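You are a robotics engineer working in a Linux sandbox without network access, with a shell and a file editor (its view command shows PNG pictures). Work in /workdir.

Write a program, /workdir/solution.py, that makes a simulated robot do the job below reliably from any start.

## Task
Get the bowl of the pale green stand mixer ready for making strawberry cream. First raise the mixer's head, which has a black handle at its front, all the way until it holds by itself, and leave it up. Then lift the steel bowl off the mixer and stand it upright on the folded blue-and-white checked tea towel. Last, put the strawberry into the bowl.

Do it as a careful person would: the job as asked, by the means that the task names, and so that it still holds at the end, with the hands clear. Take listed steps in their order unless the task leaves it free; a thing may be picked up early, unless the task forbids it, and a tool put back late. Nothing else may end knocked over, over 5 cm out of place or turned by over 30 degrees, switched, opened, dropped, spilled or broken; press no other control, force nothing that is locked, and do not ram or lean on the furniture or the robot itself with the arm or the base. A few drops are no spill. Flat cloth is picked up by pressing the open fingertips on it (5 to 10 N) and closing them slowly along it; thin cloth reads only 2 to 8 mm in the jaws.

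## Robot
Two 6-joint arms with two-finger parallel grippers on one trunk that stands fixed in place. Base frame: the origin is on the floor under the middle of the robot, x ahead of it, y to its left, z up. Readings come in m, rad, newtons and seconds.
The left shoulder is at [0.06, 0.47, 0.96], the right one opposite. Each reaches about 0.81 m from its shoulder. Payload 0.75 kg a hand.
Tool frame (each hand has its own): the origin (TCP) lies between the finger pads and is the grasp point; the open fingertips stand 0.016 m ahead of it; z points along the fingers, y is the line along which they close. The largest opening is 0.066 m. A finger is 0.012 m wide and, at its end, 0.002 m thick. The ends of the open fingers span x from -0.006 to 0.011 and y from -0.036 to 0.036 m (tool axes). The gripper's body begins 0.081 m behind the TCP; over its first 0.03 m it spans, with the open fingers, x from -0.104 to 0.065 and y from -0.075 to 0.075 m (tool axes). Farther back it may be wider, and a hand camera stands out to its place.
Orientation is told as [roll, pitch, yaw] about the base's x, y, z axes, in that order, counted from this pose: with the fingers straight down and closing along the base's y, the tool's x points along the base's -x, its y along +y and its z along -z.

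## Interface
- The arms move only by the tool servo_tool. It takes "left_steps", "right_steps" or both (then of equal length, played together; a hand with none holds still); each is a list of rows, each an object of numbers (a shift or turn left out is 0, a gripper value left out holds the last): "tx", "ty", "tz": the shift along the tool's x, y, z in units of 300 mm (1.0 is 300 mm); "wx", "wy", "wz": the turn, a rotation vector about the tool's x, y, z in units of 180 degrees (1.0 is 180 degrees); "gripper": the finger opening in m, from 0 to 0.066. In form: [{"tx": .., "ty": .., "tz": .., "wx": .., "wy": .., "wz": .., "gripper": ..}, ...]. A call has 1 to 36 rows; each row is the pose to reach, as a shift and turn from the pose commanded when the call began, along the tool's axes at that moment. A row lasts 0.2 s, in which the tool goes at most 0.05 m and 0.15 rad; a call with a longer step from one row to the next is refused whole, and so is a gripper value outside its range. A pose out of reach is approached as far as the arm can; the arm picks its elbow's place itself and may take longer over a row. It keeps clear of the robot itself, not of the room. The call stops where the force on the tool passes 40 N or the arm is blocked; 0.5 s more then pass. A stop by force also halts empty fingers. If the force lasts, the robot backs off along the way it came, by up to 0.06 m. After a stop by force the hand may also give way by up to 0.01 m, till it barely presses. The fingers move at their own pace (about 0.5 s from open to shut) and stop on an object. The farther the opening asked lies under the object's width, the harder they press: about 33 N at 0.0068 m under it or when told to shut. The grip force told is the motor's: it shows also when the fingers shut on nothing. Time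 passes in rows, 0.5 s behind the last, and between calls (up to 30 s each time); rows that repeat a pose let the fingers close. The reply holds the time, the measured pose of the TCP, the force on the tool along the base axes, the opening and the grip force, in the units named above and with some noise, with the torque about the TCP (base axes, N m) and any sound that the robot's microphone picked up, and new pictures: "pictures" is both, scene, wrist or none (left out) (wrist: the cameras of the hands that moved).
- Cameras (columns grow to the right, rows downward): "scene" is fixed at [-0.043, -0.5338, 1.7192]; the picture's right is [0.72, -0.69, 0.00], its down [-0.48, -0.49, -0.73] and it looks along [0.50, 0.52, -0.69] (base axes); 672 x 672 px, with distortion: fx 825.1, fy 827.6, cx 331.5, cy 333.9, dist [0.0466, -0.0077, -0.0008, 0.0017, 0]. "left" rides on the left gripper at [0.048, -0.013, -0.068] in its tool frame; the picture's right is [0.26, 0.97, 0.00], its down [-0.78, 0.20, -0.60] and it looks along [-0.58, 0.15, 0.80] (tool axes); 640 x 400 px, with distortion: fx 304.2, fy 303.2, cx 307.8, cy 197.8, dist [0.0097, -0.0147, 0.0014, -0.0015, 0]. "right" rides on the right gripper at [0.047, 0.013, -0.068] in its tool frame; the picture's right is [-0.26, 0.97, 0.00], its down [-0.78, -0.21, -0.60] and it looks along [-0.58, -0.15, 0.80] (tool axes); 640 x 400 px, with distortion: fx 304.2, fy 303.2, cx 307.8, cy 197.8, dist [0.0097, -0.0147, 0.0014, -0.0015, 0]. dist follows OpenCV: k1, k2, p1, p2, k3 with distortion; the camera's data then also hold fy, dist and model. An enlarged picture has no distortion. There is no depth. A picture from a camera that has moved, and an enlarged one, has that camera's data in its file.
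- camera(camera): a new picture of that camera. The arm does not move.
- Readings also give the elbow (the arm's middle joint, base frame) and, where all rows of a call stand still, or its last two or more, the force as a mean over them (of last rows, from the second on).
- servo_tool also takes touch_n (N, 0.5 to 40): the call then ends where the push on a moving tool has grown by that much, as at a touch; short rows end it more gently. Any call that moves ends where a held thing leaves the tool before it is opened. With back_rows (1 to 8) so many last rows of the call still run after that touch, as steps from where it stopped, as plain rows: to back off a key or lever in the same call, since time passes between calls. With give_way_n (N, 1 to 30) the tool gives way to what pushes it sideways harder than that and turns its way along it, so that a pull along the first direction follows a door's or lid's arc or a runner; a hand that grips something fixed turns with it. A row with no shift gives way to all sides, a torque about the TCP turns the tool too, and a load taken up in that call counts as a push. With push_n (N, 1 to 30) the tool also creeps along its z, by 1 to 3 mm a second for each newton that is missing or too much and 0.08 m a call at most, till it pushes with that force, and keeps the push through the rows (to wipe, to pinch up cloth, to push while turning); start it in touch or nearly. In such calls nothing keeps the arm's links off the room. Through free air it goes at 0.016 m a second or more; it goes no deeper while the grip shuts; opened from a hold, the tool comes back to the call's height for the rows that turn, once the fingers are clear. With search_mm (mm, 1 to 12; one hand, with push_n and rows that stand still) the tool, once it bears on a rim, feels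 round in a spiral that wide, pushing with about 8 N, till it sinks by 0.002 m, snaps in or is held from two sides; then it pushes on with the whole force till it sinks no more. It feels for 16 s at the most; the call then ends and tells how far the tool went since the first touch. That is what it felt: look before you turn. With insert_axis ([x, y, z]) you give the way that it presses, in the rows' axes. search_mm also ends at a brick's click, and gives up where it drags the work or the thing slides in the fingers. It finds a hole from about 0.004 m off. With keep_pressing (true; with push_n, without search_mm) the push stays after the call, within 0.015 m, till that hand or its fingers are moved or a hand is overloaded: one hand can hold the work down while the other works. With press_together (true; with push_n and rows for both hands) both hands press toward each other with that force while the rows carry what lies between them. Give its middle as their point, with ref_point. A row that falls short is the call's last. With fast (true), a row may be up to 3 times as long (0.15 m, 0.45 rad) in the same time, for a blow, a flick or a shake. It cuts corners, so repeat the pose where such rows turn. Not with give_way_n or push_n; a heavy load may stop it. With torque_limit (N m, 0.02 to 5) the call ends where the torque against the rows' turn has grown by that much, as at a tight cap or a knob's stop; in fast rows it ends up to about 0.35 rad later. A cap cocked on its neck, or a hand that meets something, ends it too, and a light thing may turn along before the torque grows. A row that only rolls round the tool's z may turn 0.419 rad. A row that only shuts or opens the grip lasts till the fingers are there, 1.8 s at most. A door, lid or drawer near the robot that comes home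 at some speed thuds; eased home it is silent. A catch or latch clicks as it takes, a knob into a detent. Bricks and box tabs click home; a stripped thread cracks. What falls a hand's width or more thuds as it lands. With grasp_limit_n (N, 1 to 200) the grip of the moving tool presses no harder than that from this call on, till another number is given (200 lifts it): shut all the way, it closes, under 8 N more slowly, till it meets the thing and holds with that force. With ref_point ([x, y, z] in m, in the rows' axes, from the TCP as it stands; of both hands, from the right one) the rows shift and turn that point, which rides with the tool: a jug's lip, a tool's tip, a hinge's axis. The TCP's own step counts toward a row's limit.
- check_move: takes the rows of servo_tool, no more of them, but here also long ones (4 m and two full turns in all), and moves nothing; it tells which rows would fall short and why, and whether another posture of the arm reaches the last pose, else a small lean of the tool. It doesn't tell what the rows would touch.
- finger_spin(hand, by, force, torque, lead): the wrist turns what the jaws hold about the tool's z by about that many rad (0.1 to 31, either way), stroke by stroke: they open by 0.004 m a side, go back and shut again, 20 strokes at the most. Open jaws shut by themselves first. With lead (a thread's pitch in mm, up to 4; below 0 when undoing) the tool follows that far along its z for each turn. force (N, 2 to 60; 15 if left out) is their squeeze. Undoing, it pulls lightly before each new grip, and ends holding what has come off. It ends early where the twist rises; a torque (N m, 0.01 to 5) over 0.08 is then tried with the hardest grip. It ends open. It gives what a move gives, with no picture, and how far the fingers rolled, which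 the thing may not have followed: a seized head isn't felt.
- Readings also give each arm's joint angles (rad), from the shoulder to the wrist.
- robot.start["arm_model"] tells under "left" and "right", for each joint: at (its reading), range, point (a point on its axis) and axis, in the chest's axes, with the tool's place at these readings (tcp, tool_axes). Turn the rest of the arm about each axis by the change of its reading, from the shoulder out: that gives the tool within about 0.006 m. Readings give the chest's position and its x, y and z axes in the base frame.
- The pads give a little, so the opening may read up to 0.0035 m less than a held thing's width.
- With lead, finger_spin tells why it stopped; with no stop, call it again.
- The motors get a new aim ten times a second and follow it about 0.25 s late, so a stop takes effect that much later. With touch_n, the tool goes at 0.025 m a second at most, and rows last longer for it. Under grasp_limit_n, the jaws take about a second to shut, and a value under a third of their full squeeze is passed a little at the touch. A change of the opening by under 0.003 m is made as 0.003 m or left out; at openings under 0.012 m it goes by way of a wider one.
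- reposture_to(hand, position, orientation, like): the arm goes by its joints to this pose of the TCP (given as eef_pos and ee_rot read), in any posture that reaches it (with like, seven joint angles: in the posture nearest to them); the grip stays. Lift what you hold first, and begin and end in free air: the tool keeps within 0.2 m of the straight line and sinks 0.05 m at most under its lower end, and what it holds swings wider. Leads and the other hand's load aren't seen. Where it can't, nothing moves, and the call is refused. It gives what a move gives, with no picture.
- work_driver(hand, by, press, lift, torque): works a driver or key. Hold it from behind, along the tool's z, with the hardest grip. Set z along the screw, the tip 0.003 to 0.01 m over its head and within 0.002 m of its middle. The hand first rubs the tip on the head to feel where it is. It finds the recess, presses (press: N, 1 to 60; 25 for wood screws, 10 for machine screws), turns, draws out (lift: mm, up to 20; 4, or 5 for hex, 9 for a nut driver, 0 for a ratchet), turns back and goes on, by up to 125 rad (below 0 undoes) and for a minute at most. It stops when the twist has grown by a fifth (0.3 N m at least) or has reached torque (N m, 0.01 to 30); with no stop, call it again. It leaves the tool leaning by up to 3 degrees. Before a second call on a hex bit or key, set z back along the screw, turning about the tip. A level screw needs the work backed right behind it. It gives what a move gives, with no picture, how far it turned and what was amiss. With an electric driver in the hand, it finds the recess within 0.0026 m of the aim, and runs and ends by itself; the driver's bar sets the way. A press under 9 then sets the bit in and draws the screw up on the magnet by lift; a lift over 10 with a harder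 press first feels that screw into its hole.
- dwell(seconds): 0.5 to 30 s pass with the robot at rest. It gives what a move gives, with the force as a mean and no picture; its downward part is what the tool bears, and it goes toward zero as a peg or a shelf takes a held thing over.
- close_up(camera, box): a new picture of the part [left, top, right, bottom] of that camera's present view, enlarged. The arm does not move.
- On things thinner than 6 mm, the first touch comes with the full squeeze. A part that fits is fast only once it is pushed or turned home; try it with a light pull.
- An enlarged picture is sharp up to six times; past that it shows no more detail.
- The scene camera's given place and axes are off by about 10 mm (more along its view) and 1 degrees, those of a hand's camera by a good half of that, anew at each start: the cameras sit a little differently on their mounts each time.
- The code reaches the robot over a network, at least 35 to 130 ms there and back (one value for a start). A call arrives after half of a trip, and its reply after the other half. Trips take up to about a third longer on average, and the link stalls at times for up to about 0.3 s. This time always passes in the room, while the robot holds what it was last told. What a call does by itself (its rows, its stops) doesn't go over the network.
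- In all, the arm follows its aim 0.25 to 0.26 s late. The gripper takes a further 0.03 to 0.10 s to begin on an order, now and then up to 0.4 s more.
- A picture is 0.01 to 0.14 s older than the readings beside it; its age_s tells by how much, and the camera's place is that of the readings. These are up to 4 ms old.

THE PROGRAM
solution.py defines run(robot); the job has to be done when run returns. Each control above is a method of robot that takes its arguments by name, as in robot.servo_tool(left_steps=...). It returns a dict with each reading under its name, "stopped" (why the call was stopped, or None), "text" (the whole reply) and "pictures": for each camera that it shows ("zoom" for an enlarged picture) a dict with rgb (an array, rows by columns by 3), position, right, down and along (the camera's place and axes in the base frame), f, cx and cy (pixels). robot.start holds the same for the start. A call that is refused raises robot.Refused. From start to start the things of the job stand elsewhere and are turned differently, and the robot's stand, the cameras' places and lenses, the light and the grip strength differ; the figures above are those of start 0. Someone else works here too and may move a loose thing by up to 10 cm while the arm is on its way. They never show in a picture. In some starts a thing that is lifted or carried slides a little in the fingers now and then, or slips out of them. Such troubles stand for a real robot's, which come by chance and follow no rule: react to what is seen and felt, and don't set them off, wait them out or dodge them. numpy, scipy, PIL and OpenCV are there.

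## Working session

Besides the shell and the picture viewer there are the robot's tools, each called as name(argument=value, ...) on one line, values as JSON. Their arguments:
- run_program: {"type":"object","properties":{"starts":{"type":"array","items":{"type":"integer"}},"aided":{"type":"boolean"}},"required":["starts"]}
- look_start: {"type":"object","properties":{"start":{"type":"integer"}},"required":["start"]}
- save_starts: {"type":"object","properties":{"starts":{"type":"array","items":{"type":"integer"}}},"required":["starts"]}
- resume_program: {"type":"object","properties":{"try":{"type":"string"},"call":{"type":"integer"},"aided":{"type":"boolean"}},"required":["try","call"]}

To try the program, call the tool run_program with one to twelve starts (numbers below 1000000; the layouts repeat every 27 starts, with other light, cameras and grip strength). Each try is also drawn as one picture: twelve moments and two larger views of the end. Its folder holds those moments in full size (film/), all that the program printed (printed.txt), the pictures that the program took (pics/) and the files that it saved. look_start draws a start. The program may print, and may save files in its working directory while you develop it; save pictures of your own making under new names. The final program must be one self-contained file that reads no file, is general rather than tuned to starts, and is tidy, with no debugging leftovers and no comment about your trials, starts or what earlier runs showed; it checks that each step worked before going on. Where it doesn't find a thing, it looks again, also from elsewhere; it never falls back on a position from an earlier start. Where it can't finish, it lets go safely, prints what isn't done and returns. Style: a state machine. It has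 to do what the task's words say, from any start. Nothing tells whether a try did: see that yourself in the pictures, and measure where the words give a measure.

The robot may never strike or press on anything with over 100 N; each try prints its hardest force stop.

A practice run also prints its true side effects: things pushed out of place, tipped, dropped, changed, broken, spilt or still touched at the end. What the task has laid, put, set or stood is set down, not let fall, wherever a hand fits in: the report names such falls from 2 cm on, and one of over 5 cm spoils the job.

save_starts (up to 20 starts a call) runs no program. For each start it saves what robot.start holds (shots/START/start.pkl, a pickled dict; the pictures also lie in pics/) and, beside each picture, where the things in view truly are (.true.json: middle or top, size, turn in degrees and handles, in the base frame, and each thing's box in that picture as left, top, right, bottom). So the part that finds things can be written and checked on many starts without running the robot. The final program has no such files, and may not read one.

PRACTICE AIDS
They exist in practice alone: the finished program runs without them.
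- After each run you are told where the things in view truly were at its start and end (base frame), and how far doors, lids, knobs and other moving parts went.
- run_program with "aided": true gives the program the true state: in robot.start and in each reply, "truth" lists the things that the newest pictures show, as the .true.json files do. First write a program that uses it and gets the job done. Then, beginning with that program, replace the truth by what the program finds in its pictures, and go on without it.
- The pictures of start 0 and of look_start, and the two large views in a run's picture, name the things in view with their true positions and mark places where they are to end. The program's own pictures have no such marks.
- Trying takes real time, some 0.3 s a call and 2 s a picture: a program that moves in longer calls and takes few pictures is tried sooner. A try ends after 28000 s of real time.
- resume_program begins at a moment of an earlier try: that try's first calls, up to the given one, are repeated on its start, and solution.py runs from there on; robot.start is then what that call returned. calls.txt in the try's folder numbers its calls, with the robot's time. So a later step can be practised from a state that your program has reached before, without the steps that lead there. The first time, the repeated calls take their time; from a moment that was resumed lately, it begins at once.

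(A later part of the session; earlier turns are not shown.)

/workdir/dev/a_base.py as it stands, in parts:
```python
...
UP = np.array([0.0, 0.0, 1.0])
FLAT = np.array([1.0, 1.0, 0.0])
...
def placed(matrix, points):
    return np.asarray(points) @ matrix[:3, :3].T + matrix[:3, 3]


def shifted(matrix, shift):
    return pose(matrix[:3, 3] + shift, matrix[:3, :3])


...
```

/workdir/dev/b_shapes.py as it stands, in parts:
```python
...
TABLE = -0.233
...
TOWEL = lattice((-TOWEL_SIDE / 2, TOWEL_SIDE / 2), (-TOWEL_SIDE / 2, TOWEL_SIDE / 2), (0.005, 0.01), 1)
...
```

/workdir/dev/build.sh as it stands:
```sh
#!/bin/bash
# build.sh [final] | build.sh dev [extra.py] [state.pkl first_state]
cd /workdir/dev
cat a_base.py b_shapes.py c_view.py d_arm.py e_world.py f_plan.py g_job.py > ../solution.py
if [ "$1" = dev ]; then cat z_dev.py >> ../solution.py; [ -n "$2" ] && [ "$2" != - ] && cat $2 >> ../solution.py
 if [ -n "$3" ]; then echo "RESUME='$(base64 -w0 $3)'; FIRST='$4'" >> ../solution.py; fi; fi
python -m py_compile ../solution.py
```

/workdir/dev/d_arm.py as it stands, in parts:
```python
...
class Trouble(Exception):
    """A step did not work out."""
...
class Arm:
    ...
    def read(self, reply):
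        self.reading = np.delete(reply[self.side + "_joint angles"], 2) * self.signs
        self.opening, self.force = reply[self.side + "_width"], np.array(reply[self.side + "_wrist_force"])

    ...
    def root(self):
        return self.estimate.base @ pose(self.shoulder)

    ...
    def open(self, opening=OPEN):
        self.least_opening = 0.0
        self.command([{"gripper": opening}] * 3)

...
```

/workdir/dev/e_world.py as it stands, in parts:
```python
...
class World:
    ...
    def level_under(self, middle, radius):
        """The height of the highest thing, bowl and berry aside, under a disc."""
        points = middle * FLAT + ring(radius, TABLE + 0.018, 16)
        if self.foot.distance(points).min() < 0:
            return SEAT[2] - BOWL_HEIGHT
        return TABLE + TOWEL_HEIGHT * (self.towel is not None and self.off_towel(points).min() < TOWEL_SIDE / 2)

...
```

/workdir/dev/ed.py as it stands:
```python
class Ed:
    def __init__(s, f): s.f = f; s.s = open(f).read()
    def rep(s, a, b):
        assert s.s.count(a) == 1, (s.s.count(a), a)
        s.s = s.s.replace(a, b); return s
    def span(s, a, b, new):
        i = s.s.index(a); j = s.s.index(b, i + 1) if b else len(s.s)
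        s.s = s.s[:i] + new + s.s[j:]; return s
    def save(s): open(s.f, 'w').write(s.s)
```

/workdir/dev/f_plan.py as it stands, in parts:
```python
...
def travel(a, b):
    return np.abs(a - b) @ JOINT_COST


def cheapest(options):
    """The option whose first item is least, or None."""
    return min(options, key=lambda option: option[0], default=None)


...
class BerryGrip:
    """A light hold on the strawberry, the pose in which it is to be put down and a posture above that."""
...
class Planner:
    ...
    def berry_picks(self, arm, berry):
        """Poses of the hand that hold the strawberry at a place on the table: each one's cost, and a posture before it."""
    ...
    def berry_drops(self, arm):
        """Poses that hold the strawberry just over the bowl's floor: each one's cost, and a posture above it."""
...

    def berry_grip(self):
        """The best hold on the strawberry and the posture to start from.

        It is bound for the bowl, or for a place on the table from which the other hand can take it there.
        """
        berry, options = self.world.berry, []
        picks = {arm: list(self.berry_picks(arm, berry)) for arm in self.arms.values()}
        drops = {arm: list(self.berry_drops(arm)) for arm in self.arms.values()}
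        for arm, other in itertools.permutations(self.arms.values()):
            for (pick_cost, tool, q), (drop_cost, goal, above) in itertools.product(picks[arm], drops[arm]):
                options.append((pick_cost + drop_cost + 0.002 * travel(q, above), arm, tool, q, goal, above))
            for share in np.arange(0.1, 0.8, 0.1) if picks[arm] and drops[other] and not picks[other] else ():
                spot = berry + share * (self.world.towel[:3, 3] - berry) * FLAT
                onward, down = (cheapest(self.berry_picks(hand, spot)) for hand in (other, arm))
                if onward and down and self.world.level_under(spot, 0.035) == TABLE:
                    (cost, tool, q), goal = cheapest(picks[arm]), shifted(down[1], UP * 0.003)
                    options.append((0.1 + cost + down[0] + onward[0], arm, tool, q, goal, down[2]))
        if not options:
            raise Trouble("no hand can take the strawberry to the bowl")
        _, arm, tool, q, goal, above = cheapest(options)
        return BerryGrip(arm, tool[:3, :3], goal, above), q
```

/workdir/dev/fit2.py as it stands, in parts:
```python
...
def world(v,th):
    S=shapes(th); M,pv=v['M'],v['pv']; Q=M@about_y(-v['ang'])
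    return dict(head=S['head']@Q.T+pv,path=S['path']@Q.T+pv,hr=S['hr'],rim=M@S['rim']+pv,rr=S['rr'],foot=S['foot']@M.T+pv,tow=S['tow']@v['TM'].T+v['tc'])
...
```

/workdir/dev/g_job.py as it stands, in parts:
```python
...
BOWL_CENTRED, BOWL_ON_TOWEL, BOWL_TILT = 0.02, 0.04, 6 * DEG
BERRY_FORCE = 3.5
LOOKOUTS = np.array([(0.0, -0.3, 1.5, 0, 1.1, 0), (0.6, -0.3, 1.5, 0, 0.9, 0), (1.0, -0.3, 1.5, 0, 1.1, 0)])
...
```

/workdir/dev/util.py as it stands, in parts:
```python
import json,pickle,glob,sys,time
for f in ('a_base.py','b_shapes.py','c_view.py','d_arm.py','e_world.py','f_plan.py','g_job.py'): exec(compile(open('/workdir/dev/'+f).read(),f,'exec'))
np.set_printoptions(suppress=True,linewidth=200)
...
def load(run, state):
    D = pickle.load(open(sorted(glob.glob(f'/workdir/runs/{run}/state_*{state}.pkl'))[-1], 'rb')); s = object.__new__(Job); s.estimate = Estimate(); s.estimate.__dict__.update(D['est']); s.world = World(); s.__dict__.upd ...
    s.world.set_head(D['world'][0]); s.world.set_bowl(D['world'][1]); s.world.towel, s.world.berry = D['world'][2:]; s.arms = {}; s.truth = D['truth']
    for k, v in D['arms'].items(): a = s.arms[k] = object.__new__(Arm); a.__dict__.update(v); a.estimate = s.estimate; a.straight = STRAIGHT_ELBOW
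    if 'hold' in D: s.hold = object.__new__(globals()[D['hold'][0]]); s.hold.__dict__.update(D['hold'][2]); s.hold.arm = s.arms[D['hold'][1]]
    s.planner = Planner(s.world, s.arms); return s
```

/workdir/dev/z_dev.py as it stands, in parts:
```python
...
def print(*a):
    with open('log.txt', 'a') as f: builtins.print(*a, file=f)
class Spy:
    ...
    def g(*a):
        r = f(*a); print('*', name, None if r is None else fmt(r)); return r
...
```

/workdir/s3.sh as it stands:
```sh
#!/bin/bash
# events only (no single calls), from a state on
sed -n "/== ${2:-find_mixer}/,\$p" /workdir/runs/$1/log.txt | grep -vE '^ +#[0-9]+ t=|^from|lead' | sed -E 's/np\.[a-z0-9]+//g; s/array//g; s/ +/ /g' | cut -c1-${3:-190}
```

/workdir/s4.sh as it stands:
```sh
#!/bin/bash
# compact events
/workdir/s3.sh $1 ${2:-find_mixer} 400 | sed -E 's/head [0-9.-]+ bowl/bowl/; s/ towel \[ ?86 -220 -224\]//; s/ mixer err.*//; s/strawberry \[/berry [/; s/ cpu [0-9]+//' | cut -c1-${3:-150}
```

resume_program(try="032_start6", call=72, aided=true)

```text
start 6: the program ran to its end; ended at 201 s after 14 calls; force stops 0; side effects: berry is still touched; picture: runs/034_start6/film.png
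truly, at the start (base frame, m): stand mixer head middle [0.672, -0.091, 1.036], turned to -0.0 degrees (shut 0.0, open 50.0); mixer bowl middle [0.628, -0.161, 0.866], turned -45.0 degrees; folded tea towel middle [0.544, 0.092, 0.758], turned -45.0 degrees; hulled strawberry middle [0.43, -0.04, 0.768], turned 79.0 degrees
truly, at the end (base frame, m): stand mixer head middle [0.732, -0.031, 1.112], turned to 49.9 degrees (shut 0.0, open 50.0); mixer bowl middle [0.568, 0.086, 0.842], turned -26.0 degrees; folded tea towel middle [0.545, 0.092, 0.758], turned -45.0 degrees; hulled strawberry middle [0.43, -0.04, 0.796], turned 79.0 degrees; stand mixer middle [0.665, -0.099, 0.862], turned -45.0 degrees; stand mixer beater middle [0.612, -0.151, 1.074], turned to 0.0 degrees (shut 0.0, open 180.0); dining table middle [0.741, -0.178, 0.375], turned -42.0 degrees; stand mixer cord middle [0.86, -0.003, 0.757]; dining chair middle [0.412, -0.207, 0.361], turned -88.0 degrees
truly, parts that move: stand mixer head turns from 0 (shut) to 50 (open) degrees: -0 at the start, -0 to 49.9 on the way, 49.9 at the end; stand mixer beater turns from 0 (shut) to 180 (open) degrees: 0 at the start, 0 to 0 on the way, 0 at the end
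```

```bash
cd /workdir; tail -12 runs/034_start6/log.txt | cut -c1-200
```

```text
== watch call 72 cpu 0 head 49.9 bowl [  79 -216 -140] tilt 0 yaw 19 foot 0.767 towel [  85 -219 -224] strawberry [ 261 -207 -214]
* shot table blob [300.5 167.7] [234  86] [369 260] 16533 w 0.0308 in tool [ 6.7 -3.5 -0.7]
   #74 t=167 l rows=5 F=[10.3, -20.6, -9.0] w=0.0308 g=2.3 p [ 255 -204 -188] q [-1.08  0.95  1.14  0.81  0.7  -1.36]
* shot 0 blob [301.1 167.9] [234  89] [371 261] 16726 w 0.0308 in tool [ 7.2 -3.6 -0.2]
* shot 1 blob [301.1 167.9] [234  89] [372 261] 16729 w 0.0308 in tool [ 6.8 -2.7 -1.1]
* shot 2 blob [301.  167.9] [234  89] [372 261] 16798 w 0.0308 in tool [ 4.7 -2.4 -2. ]
* shot 3 blob [301.  167.9] [234  89] [372 261] 16731 w 0.0308 in tool [ 4.1 -2.4 -2.8]
* shot 4 blob [301.  167.9] [234  89] [372 261] 16760 w 0.0308 in tool [ 2.8 -2.5 -4.3]
* shot 5 blob [300.9 167.8] [234  89] [372 261] 16781 w 0.0308 in tool [ 2.1 -2.5 -5. ]
```

```bash
cd /workdir/dev; echo "BERRY_FORCE = 5.5" > x11.py; ./build.sh dev x11.py ../runs/032_start6/state_062_grasp_berry.pkl grasp_berry
```

```text
(no output)
```

resume_program(try="032_start6", call=62, aided=true)

```text
start 6: the program ran to its end; ended at 250 s after 31 calls; force stops 0; side effects: none; picture: runs/035_start6/film.png
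truly, at the start (base frame, m): stand mixer head middle [0.672, -0.091, 1.036], turned to -0.0 degrees (shut 0.0, open 50.0); mixer bowl middle [0.628, -0.161, 0.866], turned -45.0 degrees; folded tea towel middle [0.544, 0.092, 0.758], turned -45.0 degrees; hulled strawberry middle [0.43, -0.04, 0.768], turned 79.0 degrees
truly, at the end (base frame, m): stand mixer head middle [0.732, -0.031, 1.112], turned to 49.9 degrees (shut 0.0, open 50.0); mixer bowl middle [0.568, 0.086, 0.842], turned -26.0 degrees; folded tea towel middle [0.545, 0.092, 0.758], turned -45.0 degrees; hulled strawberry middle [0.578, 0.097, 0.791], turned 78.0 degrees
truly, parts that move: stand mixer head turns from 0 (shut) to 50 (open) degrees: -0 at the start, -0 to 50 on the way, 49.9 at the end; stand mixer beater turns from 0 (shut) to 180 (open) degrees: 0 at the start, 0 to 0 on the way, 0 at the end
```

```bash
cd /workdir; grep -E "^ +#(7[0-9]|8[0-2]) |Trouble" runs/035_start6/log.txt | cut -c1-160
```

```text
   #71 t=162 l rows=6 F=[-9.2, 16.9, 5.6] w=0.0659 g=0.1 p [ 255 -207 -210] q [-1.08  0.98  1.14  0.83  0.68 -1.4 ]
   #72 t=167 l rows=9 F=[-5.4, 9.2, 3.0] w=0.0308 g=3.2 p [ 255 -205 -210] q [-1.08  0.99  1.13  0.83  0.68 -1.4 ]
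   #73 t=170 l rows=14 F=[7.7, -19.6, -4.7] w=0.0308 g=3.7 p [ 289 -261  -83] q [-1.18  0.63  1.36  0.76  0.83 -1.36]
   #74 t=177 l rows=32 F=[6.2, -6.0, -5.7] w=0.0308 g=3.6 p [  86 -229  -31] q [-0.76  0.64  1.1   0.38  0.99 -0.79]
   #76 t=185 l rows=36 F=[4.5, -4.4, 6.0] w=0.0296 g=4.7 p [  69 -208  -74] q [-0.73  0.78  0.99  0.37  0.96 -0.75]
   #77 t=193 l rows=36 F=[-8.0, 7.9, -5.9] w=0.0296 g=5.3 p [  57 -192 -118] q [-0.71  0.9   0.9   0.37  0.92 -0.74]
   #78 t=195 l rows=8 F=[-14.1, 12.4, 1.6] w=0.0296 g=4.6 p [  54 -190 -131] q [-0.7   0.93  0.89  0.37  0.9  -0.74]
   #79 t=197 l rows=5 F=[3.3, -2.9, -7.6] w=0.0296 g=4.8 p [  59 -185 -116] q [-0.71  0.93  0.85  0.36  0.94 -0.74]
   #80 t=198 l rows=5 F=[4.5, -4.8, 4.8] w=0.0296 g=5.1 p [  54 -186 -125] q [-0.71  0.93  0.87  0.37  0.91 -0.75]
   #81 t=200 l rows=6 F=[5.8, -4.4, 5.3] w=0.0296 g=5.2 p [  54 -188 -174] q [-0.71  1.    0.91  0.4   0.82 -0.8 ]
   #82 t=202 l rows=3 F=[-2.1, 2.1, 0.8] w=0.0456 g=0.0 p [  54 -188 -174] q [-0.71  1.    0.91  0.4   0.82 -0.8 ]
```

```bash
cd /workdir/dev; echo "BERRY_FORCE = 9.0" > x11.py; ./build.sh dev x11.py ../runs/032_start6/state_062_grasp_berry.pkl grasp_berry
```

```text
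(no output)
```

resume_program(try="032_start6", call=62, aided=true)

```text
start 6: the program ran to its end; ended at 243 s after 30 calls; force stops 0; side effects: none; picture: runs/036_start6/film.png
truly, at the start (base frame, m): stand mixer head middle [0.672, -0.091, 1.036], turned to -0.0 degrees (shut 0.0, open 50.0); mixer bowl middle [0.628, -0.161, 0.866], turned -45.0 degrees; folded tea towel middle [0.544, 0.092, 0.758], turned -45.0 degrees; hulled strawberry middle [0.43, -0.04, 0.768], turned 79.0 degrees
truly, at the end (base frame, m): stand mixer head middle [0.732, -0.031, 1.112], turned to 49.9 degrees (shut 0.0, open 50.0); mixer bowl middle [0.568, 0.086, 0.842], turned -26.0 degrees; folded tea towel middle [0.545, 0.092, 0.758], turned -45.0 degrees; hulled strawberry middle [0.566, 0.089, 0.791], turned 86.0 degrees
truly, parts that move: stand mixer head turns from 0 (shut) to 50 (open) degrees: -0 at the start, -0 to 49.9 on the way, 49.9 at the end; stand mixer beater turns from 0 (shut) to 180 (open) degrees: 0 at the start, 0 to 0 on the way, 0 at the end
```

```bash
cd /workdir; grep -E "^ +#(7[0-9]|8[0-2]) |Trouble" runs/036_start6/log.txt | cut -c1-130
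```

```text
   #71 t=163 l rows=7 F=[-9.6, 17.7, 5.6] w=0.0659 g=0.1 p [ 256 -206 -209] q [-1.08  0.99  1.12  0.82  0.7  -1.39]
   #72 t=167 l rows=9 F=[-6.1, 10.3, 4.3] w=0.0293 g=7.3 p [ 255 -204 -210] q [-1.08  0.99  1.12  0.82  0.69 -1.38]
   #73 t=171 l rows=14 F=[9.6, -19.1, -3.8] w=0.0293 g=8.5 p [ 287 -259  -83] q [-1.17  0.63  1.36  0.75  0.83 -1.34]
   #74 t=175 l rows=16 F=[3.6, -4.1, 5.6] w=0.0293 g=8.7 p [  86 -234  -43] q [-0.76  0.64  1.14  0.39  0.96 -0.8 ]
   #77 t=183 l rows=36 F=[12.3, -12.0, 0.3] w=0.0293 g=8.0 p [  72 -206  -58] q [-0.73  0.75  1.    0.36  0.95 -0.75]
   #78 t=190 l rows=36 F=[5.1, -4.2, 5.6] w=0.0293 g=8.7 p [  59 -189 -114] q [-0.71  0.89  0.93  0.37  0.88 -0.76]
   #79 t=193 l rows=10 F=[-2.3, 1.6, 4.6] w=0.0293 g=8.0 p [  57 -186 -122] q [-0.71  0.91  0.9   0.37  0.89 -0.75]
   #80 t=195 l rows=6 F=[-4.1, 2.8, 3.9] w=0.0293 g=8.2 p [  55 -189 -174] q [-0.71  0.99  0.94  0.4   0.8  -0.81]
   #81 t=196 l rows=3 F=[-0.5, 0.6, 0.3] w=0.046 g=0.0 p [  55 -189 -174] q [-0.71  0.99  0.94  0.4   0.8  -0.81]
   #82 t=204 l rows=36 F=[-0.5, -0.5, -8.5] w=0.046 g=0.0 p [  70 -203  -86] q [-0.72  0.81  0.95  0.34  0.96 -0.74]
```

```bash
cd /workdir/dev; sed -i 's/^BERRY_FORCE = 3.5/BERRY_FORCE = 6.0/' g_job.py; cat > t11.py <<'EOF'
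exec(open('/workdir/dev/util.py').read())
s=load('032_start5','064_grasp_berry'); P=s.planner; w=s.world
for side,arm in s.arms.items():
    picks=list(P.berry_picks(arm,w.berry)); drops=list(P.berry_drops(arm))
    print(side,len(picks),len(drops), arm.root[:3,3].round(3))
    if picks: c=cheapest(picks); print(c[0],c[1].round(2),c[2].round(2))
for share in np.arange(.1,.8,.1):
    spot=w.berry+share*(w.towel[:3,3]-w.berry)*FLAT
    print((spot*1e3).round(), w.level_under(spot,.035), [len(list(P.berry_picks(a,spot))) for a in s.arms.values()])
EOF
python t11.py; cat p7.py
```

```text
left 0 187 [ 0.159 -0.776 -0.016]
right 37 0 [ 0.824 -0.112 -0.016]
0.01846276767748761 [[ 0.97 -0.26  0.    0.34]
 [-0.26 -0.97  0.   -0.09]
 [ 0.    0.   -1.   -0.21]
 [ 0.    0.    0.    1.  ]] [0.74 0.56 1.41 0.   1.17 0.22]
[ 313. -103. -215.] -0.192 [0, 2]
[ 288. -116. -215.] -0.192 [0, 0]
[ 262. -129. -215.] -0.192 [0, 0]
[ 237. -142. -215.] -0.192 [0, 0]
[ 211. -155. -215.] -0.192 [0, 0]
[ 186. -169. -215.] -0.21600000000000003 [0, 0]
[ 160. -182. -215.] -0.21600000000000003 [0, 0]
from p4 import *
import sys
B = {}
for n in range(27):
    T, M = truth_of(n); B.setdefault(tuple(M[:2,3].round(2)), []).append((n, *(placed(inv(M), T['hulled strawberry']['centre'])[:2]*1e3).round().astype(int).tolist()))
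for k, v in B.items():
    n = v[0][0]; job = setup(n); P = job.planner
    job.world.set_bowl(pose(job.world.towel[:3,3]+UP*(TOWEL_HEIGHT+BOWL_HEIGHT), about_z(45*DEG)))
    print(v, {s: (a.root[:2,3]*1e3).round() for s, a in job.arms.items()})
    if n in (1,): continue
    xs = np.arange(-0.06, 0.57, 0.03)
    print('      ' + ''.join(f'{round(x*100):3d}' for x in xs))
    for y in np.arange(-0.03, -0.45, -0.03):
        row = ''
        for x in xs:
            p = np.array([x, y, TABLE+0.018]); job.world.berry = p
            if job.world.level_under(p, 0.017) != TABLE: row += '  #'; continue
            l, r = (next(P.berry_picks(a, p), None) is not None for a in job.arms.values())
            row += '  ' + '.LRB'[l + 2*r]
        print(f'{round(y*100):5d} ' + row)
```

```bash
cd /workdir/dev; cat > /tmp/e.py <<'EOF'
import sys; sys.path.insert(0,'/workdir/dev')
from ed import Ed
e=Ed('f_plan.py')
e.span('''    def berry_grip(self):''',None,'''    def berry_relays(self, arm, other):
        """Like berry_drops, for free places on the table, toward the towel, where the other hand can take over."""
        berry = self.world.berry
        for share, corner in itertools.product(np.arange(0.2, 0.9, 0.15), placed(self.world.towel, TOWEL[::2])):
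            spot = berry + share * (corner - berry) * FLAT
            if self.world.level_under(spot, 0.045) == TABLE:
                onward = cheapest(self.berry_picks(other, spot))
                for cost, tool, q in self.berry_picks(arm, spot) if onward else ():
                    yield 0.1 + cost + onward[0], shifted(tool, UP * 0.003), q

    def berry_grip(self):
        """The best hold on the strawberry, bound for the bowl or for the other hand, and the posture to start from."""
        picks = {arm: list(self.berry_picks(arm, self.world.berry)) for arm in self.arms.values()}
        drops = {arm: list(self.berry_drops(arm)) for arm in self.arms.values()}
        options = []
        for arm, other in itertools.permutations(self.arms.values()):
            pairs = itertools.product(picks[arm], drops[arm])
            if picks[arm] and drops[other] and not (drops[arm] or picks[other]):
                pairs = ((pick, relay) for relay in self.berry_relays(arm, other) for pick in picks[arm]
                         if np.allclose(pick[1][:3, :3], relay[1][:3, :3]))
            options += [(pick_cost + drop_cost + 0.002 * travel(q, above), arm, tool, q, goal, above)
                        for (pick_cost, tool, q), (drop_cost, goal, above) in pairs]
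        if not options:
            raise Trouble("no hand can take the strawberry to the bowl")
        _, arm, tool, q, goal, above = cheapest(options)
        return BerryGrip(arm, tool[:3, :3], goal, above), q
''')
e.save()
EOF
python /tmp/e.py; cat > t11.py <<'EOF'
exec(open('/workdir/dev/util.py').read())
s=load('032_start5','064_grasp_berry'); P=s.planner; w=s.world
t=time.time(); g,q=P.berry_grip(); print(time.time()-t,g.arm.side,g.axes.round(2),g.goal.round(3),q.round(2),g.above.round(2))
EOF
python t11.py; ./build.sh dev - ../runs/032_start5/state_064_grasp_berry.pkl grasp_berry
```

```text
5.426662921905518 right [[-0.84  0.26 -0.48]
 [ 0.22  0.97  0.13]
 [ 0.5   0.   -0.87]] [[-0.837  0.259 -0.483  0.251]
 [ 0.224  0.966  0.129 -0.195]
 [ 0.5    0.    -0.866 -0.207]
 [ 0.     0.     0.     1.   ]] [ 0.83  0.24  2.12 -0.5   0.32 -2.39] [ 1.06  0.5   1.66 -0.49  0.57 -2.24]
```

resume_program(try="032_start5", call=64, aided=true)

```text
start 5: the program ran to its end; ended at 269 s after 36 calls; force stops 0; side effects: none; picture: runs/037_start5/film.png
truly, at the start (base frame, m): stand mixer head middle [0.637, -0.056, 1.036], turned to -0.0 degrees (shut 0.0, open 50.0); mixer bowl middle [0.593, -0.126, 0.866], turned -45.0 degrees; folded tea towel middle [0.509, 0.127, 0.758], turned -45.0 degrees; hulled strawberry middle [0.423, -0.15, 0.768], turned -41.0 degrees
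truly, at the end (base frame, m): stand mixer head middle [0.697, 0.005, 1.112], turned to 50.0 degrees (shut 0.0, open 50.0); mixer bowl middle [0.526, 0.13, 0.842], turned 4.0 degrees; folded tea towel middle [0.509, 0.127, 0.758], turned -45.0 degrees; hulled strawberry middle [0.52, 0.126, 0.791], turned -49.0 degrees
truly, parts that move: stand mixer head turns from 0 (shut) to 50 (open) degrees: -0 at the start, -0 to 50 on the way, 50 at the end; stand mixer beater turns from 0 (shut) to 180 (open) degrees: 0 at the start, 0 to 0 on the way, 0 at the end
```

```bash
cd /workdir; ./s4.sh 037_start5 grasp_berry 150 | head -40
```

```text
== grasp_berry call 64 bowl [ 85 -222 -140] tilt 0 yaw 49 foot 0.767 berry [ 342 -85 -214]
* berry_grip right tilt 30 goal [ 251 -195 -207] 30 [ 0.8 0.2 2.1 -0.5 0.3 -2.4] [ 1.1 0.5 1.7 -0.5 0.6 -2.2]
 look#66 right False head:0/0 handle:0/0 foot:0/5 rim:0/0 shift [0. 0. 0.] [0. 0. 0.] |z| 0.0
* find_berry [ 346 -83 -215]
* find_berry [ 346 -83 -215]
== carry_berry call 70 bowl [ 85 -222 -140] tilt 0 yaw 49 foot 0.767 berry [ 341 -85 -213]
== release_berry call 74 bowl [ 85 -222 -140] tilt 0 yaw 49 foot 0.767 berry [ 248 -196 -208]
* let go bowl [ 85 -222 -140] tilt 0 yaw 49 foot 0.767 berry [ 248 -196 -208]
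== check_berry call 77 bowl [ 85 -222 -140] tilt 0 yaw 49 foot 0.767 berry [ 248 -196 -214]
 look#78 scene True head:165/171 handle:33/40 foot:17/28 rim:89/90 shift [ 0. 0.2 -0. ] [-0. 0. -0.] |z| 0.1
* find_berry [ 245 -200 -215]
== grasp_berry call 78 bowl [ 85 -222 -140] tilt 0 yaw 49 foot 0.767 berry [ 248 -196 -214]
* berry_grip left tilt 50 goal [ 69 -198 -173] 24 [-1.3 0.7 1.5 1.1 1. -2. ] [-0.8 0.5 1.3 0.3 1. -0.7]
 look#81 left True head:16/34 handle:0/0 foot:7/13 rim:73/81 shift [-1.1 -1.1 -3.8] [-0.3 -2.3 1.8] |z| 1.1
* berry_grip left tilt 50 goal [ 69 -198 -173] 24 [-1.3 0.7 1.5 1.1 1. -2. ] [-0.8 0.5 1.3 0.3 1. -0.7]
 look#83 left True head:22/42 handle:0/0 foot:8/30 rim:26/27 shift [-1.2 2.4 1.6] [ 0.6 -0. 0.7] |z| 0.7
* find_berry [ 246 -195 -215]
* find_berry [ 246 -196 -215]
== carry_berry call 87 bowl [ 85 -222 -140] tilt 0 yaw 49 foot 0.767 berry [ 250 -194 -214]
 look#90 left True head:6/10 handle:0/0 foot:0/5 rim:16/19 shift [1.4 0.6 0.3] [ 0.2 -0.2 0. ] |z| 0.7
== release_berry call 92 bowl [ 85 -222 -140] tilt 0 yaw 49 foot 0.767 berry [ 71 -202 -177]
* let go bowl [ 85 -222 -140] tilt 0 yaw 49 foot 0.767 berry [ 71 -202 -177]
== check_berry call 95 bowl [ 85 -222 -140] tilt 0 yaw 49 foot 0.767 berry [ 78 -211 -191]
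 look#97 left True head:0/0 handle:0/0 foot:0/0 rim:43/51 shift [ 0.2 -0.3 1.5] [ 0.1 -0. -0. ] |z| 0.9
* find_berry [ 78 -212 -188]
== check_head call 98 bowl [ 85 -222 -140] tilt 0 yaw 49 foot 0.767 berry [ 78 -211 -191]
 look#99 scene True rim:89/90 foot:17/28 shift [-0.4 -0.1 -0.3] [ 0. -0. -0.] |z| 0.2
* find_head 49.9
== check_bowl call 99 bowl [ 85 -222 -140] tilt 0 yaw 49 foot 0.767 berry [ 78 -211 -191]
 look#100 scene True head:165/171 handle:35/40 foot:17/28 shift [ 0.2 -0.1 0.3] [ 0. 0. -0.] |z| 0.2
* fit_bowl mid [ 85 -220 -141] foot [ 84 -219 -216] tilt 0.6
* find_towel None
== finish call 100 bowl [ 85 -222 -140] tilt 0 yaw 49 foot 0.767 berry [ 78 -211 -191]
== report call 100 bowl [ 85 -222 -140] tilt 0 yaw 49 foot 0.767 berry [ 78 -211 -191]
Done.
```

```bash
cd /workdir/dev; ./build.sh dev; cat > ../ev.sh <<'EOF'
#!/bin/bash
# one line of states and troubles per try
for d in /workdir/runs/$1_start*; do
 echo -n "$(basename $d): "; grep -E '^==|^Trouble|^Not done|^Done|^The |Error|skip_to|look#.* False|heard|left the tool' $d/log.txt | sed -E 's/^== ([a-z_]+) call ([0-9]+).*/\1@\2/; s/^ +look#([0-9]+) ([a-z]+) False.*/[no fit \2#\1]/; s/^ +#([0-9]+) t=.*\[(.*(heard|left the tool).*)\].*/[#\1 \2]/' | grep -vE '^(check_|finish|report|find_mixer|release|stand_bowl|aim_bowl|raise_head)' | tr '\n' ' ' | cut -c1-${2:-600}; echo
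done
EOF
chmod +x ../ev.sh
```

```text
(no output)
```

run_program(starts=[40,41,42,43,44,45,46,47,48,49,50,51], aided=true)

```text
start 40: the program ran to its end; ended at 313 s after 104 calls; force stops 0; side effects: none; picture: runs/038_start40/film.png
truly, at the start (base frame, m): stand mixer head middle [0.637, -0.127, 1.036], turned to -0.0 degrees (shut 0.0, open 50.0); mixer bowl middle [0.593, -0.197, 0.866], turned -45.0 degrees; folded tea towel middle [0.509, 0.057, 0.758], turned -45.0 degrees; hulled strawberry middle [0.37, -0.129, 0.768], turned 38.0 degrees
truly, at the end (base frame, m): stand mixer head middle [0.697, -0.066, 1.112], turned to 50.0 degrees (shut 0.0, open 50.0); mixer bowl middle [0.53, 0.054, 0.842], turned -14.0 degrees; folded tea towel middle [0.509, 0.057, 0.758], turned -45.0 degrees; hulled strawberry middle [0.52, 0.045, 0.791], turned 56.0 degrees; stand mixer beater middle [0.577, -0.187, 1.074], turned to 0.0 degrees (shut 0.0, open 180.0)
truly, parts that move: stand mixer head turns from 0 (shut) to 50 (open) degrees: -0 at the start, -0 to 50 on the way, 50 at the end; stand mixer beater turns from 0 (shut) to 180 (open) degrees: 0 at the start, 0 to 0 on the way, 0 at the end

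start 41: the program ran to its end; ended at 551 s after 182 calls; force stops 0; side effects: none; picture: runs/038_start41/film.png
truly, at the start (base frame, m): stand mixer head middle [0.708, -0.056, 1.036], turned to -0.0 degrees (shut 0.0, open 50.0); mixer bowl middle [0.663, -0.126, 0.866], turned -45.0 degrees; folded tea towel middle [0.58, 0.127, 0.758], turned -45.0 degrees; hulled strawberry middle [0.489, -0.037, 0.768], turned 125.0 degrees
truly, at the end (base frame, m): stand mixer head middle [0.767, 0.004, 1.111], turned to 49.6 degrees (shut 0.0, open 50.0); mixer bowl middle [0.602, 0.14, 0.842], turned 19.0 degrees; folded tea towel middle [0.58, 0.127, 0.758], turned -45.0 degrees; hulled strawberry middle [0.607, 0.117, 0.791], turned 134.0 degrees
truly, parts that move: stand mixer head turns from 0 (shut) to 50 (open) degrees: -0 at the start, -0 to 49.6 on the way, 49.6 at the end; stand mixer beater turns from 0 (shut) to 180 (open) degrees: 0 at the start, 0 to 0.1 on the way, 0.1 at the end

start 42: the program ran to its end; ended at 399 s after 117 calls; force stops 0; side effects: none; picture: runs/038_start42/film.png
truly, at the start (base frame, m): stand mixer head middle [0.708, -0.056, 1.036], turned to -0.0 degrees (shut 0.0, open 50.0); mixer bowl middle [0.663, -0.126, 0.866], turned -45.0 degrees; folded tea towel middle [0.58, 0.127, 0.758], turned -45.0 degrees; hulled strawberry middle [0.486, 0.025, 0.768], turned -37.0 degrees
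truly, at the end (base frame, m): stand mixer head middle [0.767, 0.004, 1.111], turned to 49.4 degrees (shut 0.0, open 50.0); mixer bowl middle [0.606, 0.139, 0.842], turned -1.0 degrees; folded tea towel middle [0.58, 0.127, 0.758], turned -45.0 degrees; hulled strawberry middle [0.594, 0.132, 0.791], turned -74.0 degrees
truly, parts that move: stand mixer head turns from 0 (shut) to 50 (open) degrees: -0 at the start, -0 to 49.4 on the way, 49.4 at the end; stand mixer beater turns from 0 (shut) to 180 (open) degrees: 0 at the start, 0 to 0.1 on the way, 0.1 at the end; stand mixer speed dial turns from 0 (shut) to 120 (open) degrees: 0 at the start, 0 to 0 on the way, 0 at the end

start 43: the program ran to its end; ended at 207 s after 84 calls; force stops 0; side effects: none; picture: runs/038_start43/film.png
truly, at the start (base frame, m): stand mixer head middle [0.637, -0.056, 1.036], turned to -0.0 degrees (shut 0.0, open 50.0); mixer bowl middle [0.593, -0.126, 0.866], turned -45.0 degrees; folded tea towel middle [0.509, 0.127, 0.758], turned -45.0 degrees; hulled strawberry middle [0.403, -0.04, 0.768], turned -2.0 degrees
truly, at the end (base frame, m): stand mixer head middle [0.697, 0.005, 1.112], turned to 50.0 degrees (shut 0.0, open 50.0); mixer bowl middle [0.525, 0.144, 0.842], turned -14.0 degrees; folded tea towel middle [0.509, 0.127, 0.758], turned -45.0 degrees; hulled strawberry middle [0.524, 0.139, 0.791], turned 8.0 degrees
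truly, parts that move: stand mixer head turns from 0 (shut) to 50 (open) degrees: -0 at the start, -0 to 50 on the way, 50 at the end; stand mixer beater turns from 0 (shut) to 180 (open) degrees: 0 at the start, 0 to 0 on the way, 0 at the end

start 44: the program ran to its end; ended at 329 s after 120 calls; force stops 0; side effects: none; picture: runs/038_start44/film.png
truly, at the start (base frame, m): stand mixer head middle [0.708, -0.056, 1.036], turned to -0.0 degrees (shut 0.0, open 50.0); mixer bowl middle [0.663, -0.126, 0.866], turned -45.0 degrees; folded tea towel middle [0.58, 0.127, 0.758], turned -45.0 degrees; hulled strawberry middle [0.422, -0.12, 0.768], turned 143.0 degrees
truly, at the end (base frame, m): stand mixer head middle [0.767, 0.003, 1.111], turned to 49.1 degrees (shut 0.0, open 50.0); mixer bowl middle [0.606, 0.139, 0.842], turned -3.0 degrees; folded tea towel middle [0.58, 0.127, 0.758], turned -45.0 degrees; hulled strawberry middle [0.422, -0.12, 0.768], turned 143.0 degrees
truly, parts that move: stand mixer head turns from 0 (shut) to 50 (open) degrees: -0 at the start, -0 to 50 on the way, 49.1 at the end; stand mixer beater turns from 0 (shut) to 180 (open) degrees: 0 at the start, 0 to 0.1 on the way, 0.1 at the end

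start 45: the program ran to its end; ended at 306 s after 114 calls; force stops 0; side effects: none; picture: runs/038_start45/film.png
truly, at the start (base frame, m): stand mixer head middle [0.672, -0.091, 1.036], turned to -0.0 degrees (shut 0.0, open 50.0); mixer bowl middle [0.628, -0.161, 0.866], turned -45.0 degrees; folded tea towel middle [0.544, 0.092, 0.758], turned -45.0 degrees; hulled strawberry middle [0.38, -0.095, 0.768], turned -38.0 degrees
truly, at the end (base frame, m): stand mixer head middle [0.732, -0.031, 1.111], turned to 49.6 degrees (shut 0.0, open 50.0); mixer bowl middle [0.56, 0.087, 0.842], turned -23.0 degrees; folded tea towel middle [0.545, 0.092, 0.758], turned -45.0 degrees; hulled strawberry middle [0.545, 0.077, 0.791], turned -33.0 degrees
truly, parts that move: stand mixer head turns from 0 (shut) to 50 (open) degrees: -0 at the start, -0 to 49.6 on the way, 49.6 at the end; stand mixer beater turns from 0 (shut) to 180 (open) degrees: 0 at the start, 0 to 0.1 on the way, 0.1 at the end

start 46: the program ran to its end; ended at 312 s after 152 calls; force stops 0; side effects: none; picture: runs/038_start46/film.png
truly, at the start (base frame, m): stand mixer head middle [0.637, -0.056, 1.036], turned to -0.0 degrees (shut 0.0, open 50.0); mixer bowl middle [0.593, -0.126, 0.866], turned -45.0 degrees; folded tea towel middle [0.509, 0.127, 0.758], turned -45.0 degrees; hulled strawberry middle [0.262, -0.131, 0.768], turned -6.0 degrees
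truly, at the end (base frame, m): stand mixer head middle [0.697, 0.005, 1.112], turned to 50.0 degrees (shut 0.0, open 50.0); mixer bowl middle [0.534, 0.128, 0.842], turned -18.0 degrees; folded tea towel middle [0.509, 0.127, 0.758], turned -45.0 degrees; hulled strawberry middle [0.262, -0.131, 0.768], turned -6.0 degrees
truly, parts that move: stand mixer head turns from 0 (shut) to 50 (open) degrees: -0 at the start, -0 to 50 on the way, 50 at the end; stand mixer beater turns from 0 (shut) to 180 (open) degrees: 0 at the start, 0 to 0 on the way, 0 at the end; stand mixer speed dial turns from 0 (shut) to 120 (open) degrees: 0 at the start, 0 to 0 on the way, 0 at the end

start 47: the program ran to its end; ended at 430 s after 120 calls; force stops 3, the hardest at 40 N; side effects: none; picture: runs/038_start47/film.png
truly, at the start (base frame, m): stand mixer head middle [0.708, -0.056, 1.036], turned to -0.0 degrees (shut 0.0, open 50.0); mixer bowl middle [0.663, -0.126, 0.866], turned -45.0 degrees; folded tea towel middle [0.58, 0.127, 0.758], turned -45.0 degrees; hulled strawberry middle [0.385, -0.163, 0.768], turned -78.0 degrees
truly, at the end (base frame, m): stand mixer head middle [0.768, 0.004, 1.112], turned to 49.8 degrees (shut 0.0, open 50.0); mixer bowl middle [0.597, 0.123, 0.842], turned -9.0 degrees; folded tea towel middle [0.58, 0.127, 0.758], turned -45.0 degrees; hulled strawberry middle [0.595, 0.109, 0.791], turned -28.0 degrees
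truly, parts that move: stand mixer head turns from 0 (shut) to 50 (open) degrees: -0 at the start, -0 to 50 on the way, 49.8 at the end; stand mixer beater turns from 0 (shut) to 180 (open) degrees: 0 at the start, 0 to 0.1 on the way, 0.1 at the end

start 48: the program ran to its end; ended at 215 s after 88 calls; force stops 1, the hardest at 40 N; side effects: none; picture: runs/038_start48/film.png
truly, at the start (base frame, m): stand mixer head middle [0.637, -0.056, 1.036], turned to -0.0 degrees (shut 0.0, open 50.0); mixer bowl middle [0.593, -0.126, 0.866], turned -45.0 degrees; folded tea towel middle [0.509, 0.127, 0.758], turned -45.0 degrees; hulled strawberry middle [0.422, -0.005, 0.768], turned 36.0 degrees
truly, at the end (base frame, m): stand mixer head middle [0.696, 0.004, 1.111], turned to 49.4 degrees (shut 0.0, open 50.0); mixer bowl middle [0.53, 0.132, 0.842], turned -23.0 degrees; folded tea towel middle [0.509, 0.127, 0.758], turned -45.0 degrees; hulled strawberry middle [0.53, 0.131, 0.791], turned 15.0 degrees
truly, parts that move: stand mixer head turns from 0 (shut) to 50 (open) degrees: -0 at the start, -0 to 50 on the way, 49.4 at the end; stand mixer beater turns from 0 (shut) to 180 (open) degrees: 0 at the start, 0 to 0 on the way, 0 at the end; stand mixer speed dial turns from 0 (shut) to 120 (open) degrees: 0 at the start, 0 to 0 on the way, 0 at the end

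start 49: the program ran to its end; ended at 390 s after 143 calls; force stops 0; side effects: none; picture: runs/038_start49/film.png
truly, at the start (base frame, m): stand mixer head middle [0.708, -0.056, 1.036], turned to -0.0 degrees (shut 0.0, open 50.0); mixer bowl middle [0.663, -0.126, 0.866], turned -45.0 degrees; folded tea towel middle [0.58, 0.127, 0.758], turned -45.0 degrees; hulled strawberry middle [0.363, -0.097, 0.768], turned 25.0 degrees
truly, at the end (base frame, m): stand mixer head middle [0.767, 0.004, 1.111], turned to 49.6 degrees (shut 0.0, open 50.0); mixer bowl middle [0.599, 0.135, 0.842], turned 8.0 degrees; folded tea towel middle [0.58, 0.128, 0.758], turned -45.0 degrees; hulled strawberry middle [0.363, -0.097, 0.768], turned 25.0 degrees
truly, parts that move: stand mixer head turns from 0 (shut) to 50 (open) degrees: -0 at the start, -0 to 49.6 on the way, 49.6 at the end; stand mixer beater turns from 0 (shut) to 180 (open) degrees: 0 at the start, 0 to 0.1 on the way, 0.1 at the end

start 50: the program ran to its end; ended at 239 s after 88 calls; force stops 0; side effects: none; picture: runs/038_start50/film.png
truly, at the start (base frame, m): stand mixer head middle [0.637, -0.056, 1.036], turned to -0.0 degrees (shut 0.0, open 50.0); mixer bowl middle [0.593, -0.126, 0.866], turned -45.0 degrees; folded tea towel middle [0.509, 0.127, 0.758], turned -45.0 degrees; hulled strawberry middle [0.39, 0.009, 0.768], turned 45.0 degrees
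truly, at the end (base frame, m): stand mixer head middle [0.697, 0.004, 1.111], turned to 49.8 degrees (shut 0.0, open 50.0); mixer bowl middle [0.529, 0.136, 0.842], turned 4.0 degrees; folded tea towel middle [0.509, 0.127, 0.758], turned -45.0 degrees; hulled strawberry middle [0.515, 0.129, 0.787], turned -86.0 degrees
truly, parts that move: stand mixer head turns from 0 (shut) to 50 (open) degrees: -0 at the start, -0 to 49.8 on the way, 49.8 at the end; stand mixer beater turns from 0 (shut) to 180 (open) degrees: 0 at the start, 0 to 0 on the way, 0 at the end

start 51: the program ran to its end; ended at 7 s after 7 calls; force stops 0; side effects: mixer head was not taken as far as it goes; picture: runs/038_start51/film.png
truly, at the start (base frame, m): stand mixer head middle [0.708, -0.056, 1.036], turned to -0.0 degrees (shut 0.0, open 50.0); mixer bowl middle [0.663, -0.126, 0.866], turned -45.0 degrees; folded tea towel middle [0.58, 0.127, 0.758], turned -45.0 degrees; hulled strawberry middle [0.46, -0.136, 0.768], turned -81.0 degrees
truly, at the end (base frame, m): stand mixer head middle [0.708, -0.056, 1.036], turned to -0.0 degrees (shut 0.0, open 50.0); mixer bowl middle [0.663, -0.126, 0.866], turned -45.0 degrees; folded tea towel middle [0.58, 0.127, 0.758], turned -45.0 degrees; hulled strawberry middle [0.46, -0.136, 0.768], turned -81.0 degrees
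truly, parts that move: stand mixer head turns from 0 (shut) to 50 (open) degrees: -0 at the start, -0 to -0 on the way, -0 at the end
```

```bash
cd /workdir; ./ev.sh 038
```

```text
038_start40: grasp_handle@0 grasp_bowl@40 carry_bowl@48 grasp_berry@70 [no fit left#74] carry_berry@81 Done. 

038_start41: grasp_handle@0 grasp_bowl@48 carry_bowl@54 Trouble: the bowl does not come up. recover@58 [no fit scene#65] grasp_bowl@70 carry_bowl@76 Trouble: the bowl does not come up. recover@80 grasp_bowl@89 carry_bowl@95 [no fit scene#120] grasp_bowl@121 carry_bowl@130 grasp_berry@143 [no fit left#147] Trouble: the strawberry is not where it was. recover@147 grasp_berry@150 [no fit left#152] carry_berry@157 Done. 

038_start42: grasp_handle@0 grasp_bowl@47 carry_bowl@53 grasp_berry@83 carry_berry@93 Done. 

038_start43: grasp_handle@0 grasp_bowl@34 carry_bowl@40 [no fit scene#58] grasp_berry@60 [no fit left#66] carry_berry@70 Done. 

038_start44: grasp_handle@0 grasp_bowl@48 carry_bowl@54 grasp_berry@80 [no fit left#86] Trouble: the strawberry is not where it was. recover@86 grasp_berry@89 [no fit left#91] Trouble: the strawberry is not where it was. recover@91 grasp_berry@94 [no fit left#96] Trouble: the strawberry is not where it was. recover@96 grasp_berry@99 [no fit left#101] Trouble: the strawberry is not where it was. recover@101 grasp_berry@104 [no fit left#106] Trouble: the strawberry is not where it was. recover@106 grasp_berry@109 [no fit left#111] Trouble: the strawberry is not where it was. recover@111 grasp_berry@114 [no f

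038_start45: grasp_handle@0 grasp_bowl@36 carry_bowl@43 grasp_berry@64 [no fit left#68] Trouble: the fingers missed the strawberry. recover@76 grasp_berry@84 [no fit left#86] carry_berry@93 Done. 

038_start46: grasp_handle@0 grasp_bowl@36 carry_bowl@42 grasp_berry@62 [no fit left#68] * skip_to stopped (left hand): the arm was blocked (hand on the robot's body); the commanded pose is now the measured one Trouble: the left arm was stopped. recover@72 grasp_berry@78 [no fit left#80] * skip_to stopped (left hand): the arm was blocked (hand on the robot's body); the commanded pose is now the measured one Trouble: the left arm was stopped. recover@85 grasp_berry@91 [no fit left#93] * skip_to stopped (left hand): the arm was blocked (hand on the robot's body); the commanded pose is now the measured one Tro

038_start47: grasp_handle@0 grasp_bowl@50 carry_bowl@56 grasp_berry@84 * skip_to None [no fit left#91] carry_berry@98 Done. 

038_start48: grasp_handle@0 grasp_bowl@36 carry_bowl@42 grasp_berry@63 [no fit left#69] carry_berry@73 Done. 

038_start49: grasp_handle@0 grasp_bowl@49 carry_bowl@55 Trouble: the bowl does not come up. recover@59 grasp_bowl@68 carry_bowl@74 [no fit scene#99] grasp_berry@101 [no fit left#107] Trouble: the strawberry is not where it was. recover@107 grasp_berry@112 [no fit left#114] Trouble: the strawberry is not where it was. recover@114 grasp_berry@117 [no fit left#119] Trouble: the strawberry is not where it was. recover@119 grasp_berry@122 [no fit left#124] Trouble: the strawberry is not where it was. recover@124 grasp_berry@127 [no fit left#129] Trouble: the strawberry is not where it was. recover@129 grasp_ber

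038_start50: grasp_handle@0 grasp_bowl@35 carry_bowl@41 grasp_berry@62 [no fit left#67] carry_berry@71 Done. 

038_start51: grasp_handle@0 Trouble: no hand reaches the head's handle. recover@0 grasp_handle@1 Trouble: no hand reaches the head's handle. recover@1 grasp_handle@2 Trouble: no hand reaches the head's handle. recover@2 grasp_handle@3 Trouble: no hand reaches the head's handle. recover@3 grasp_handle@4 Trouble: no hand reaches the head's handle. recover@4 grasp_handle@5 Trouble: no hand reaches the head's handle. recover@5 grasp_handle@6 Trouble: no hand reaches the head's handle. recover@6 Not done: raising the mixer's head; standing the bowl on the towel; putting the strawberry into the bowl. 
```

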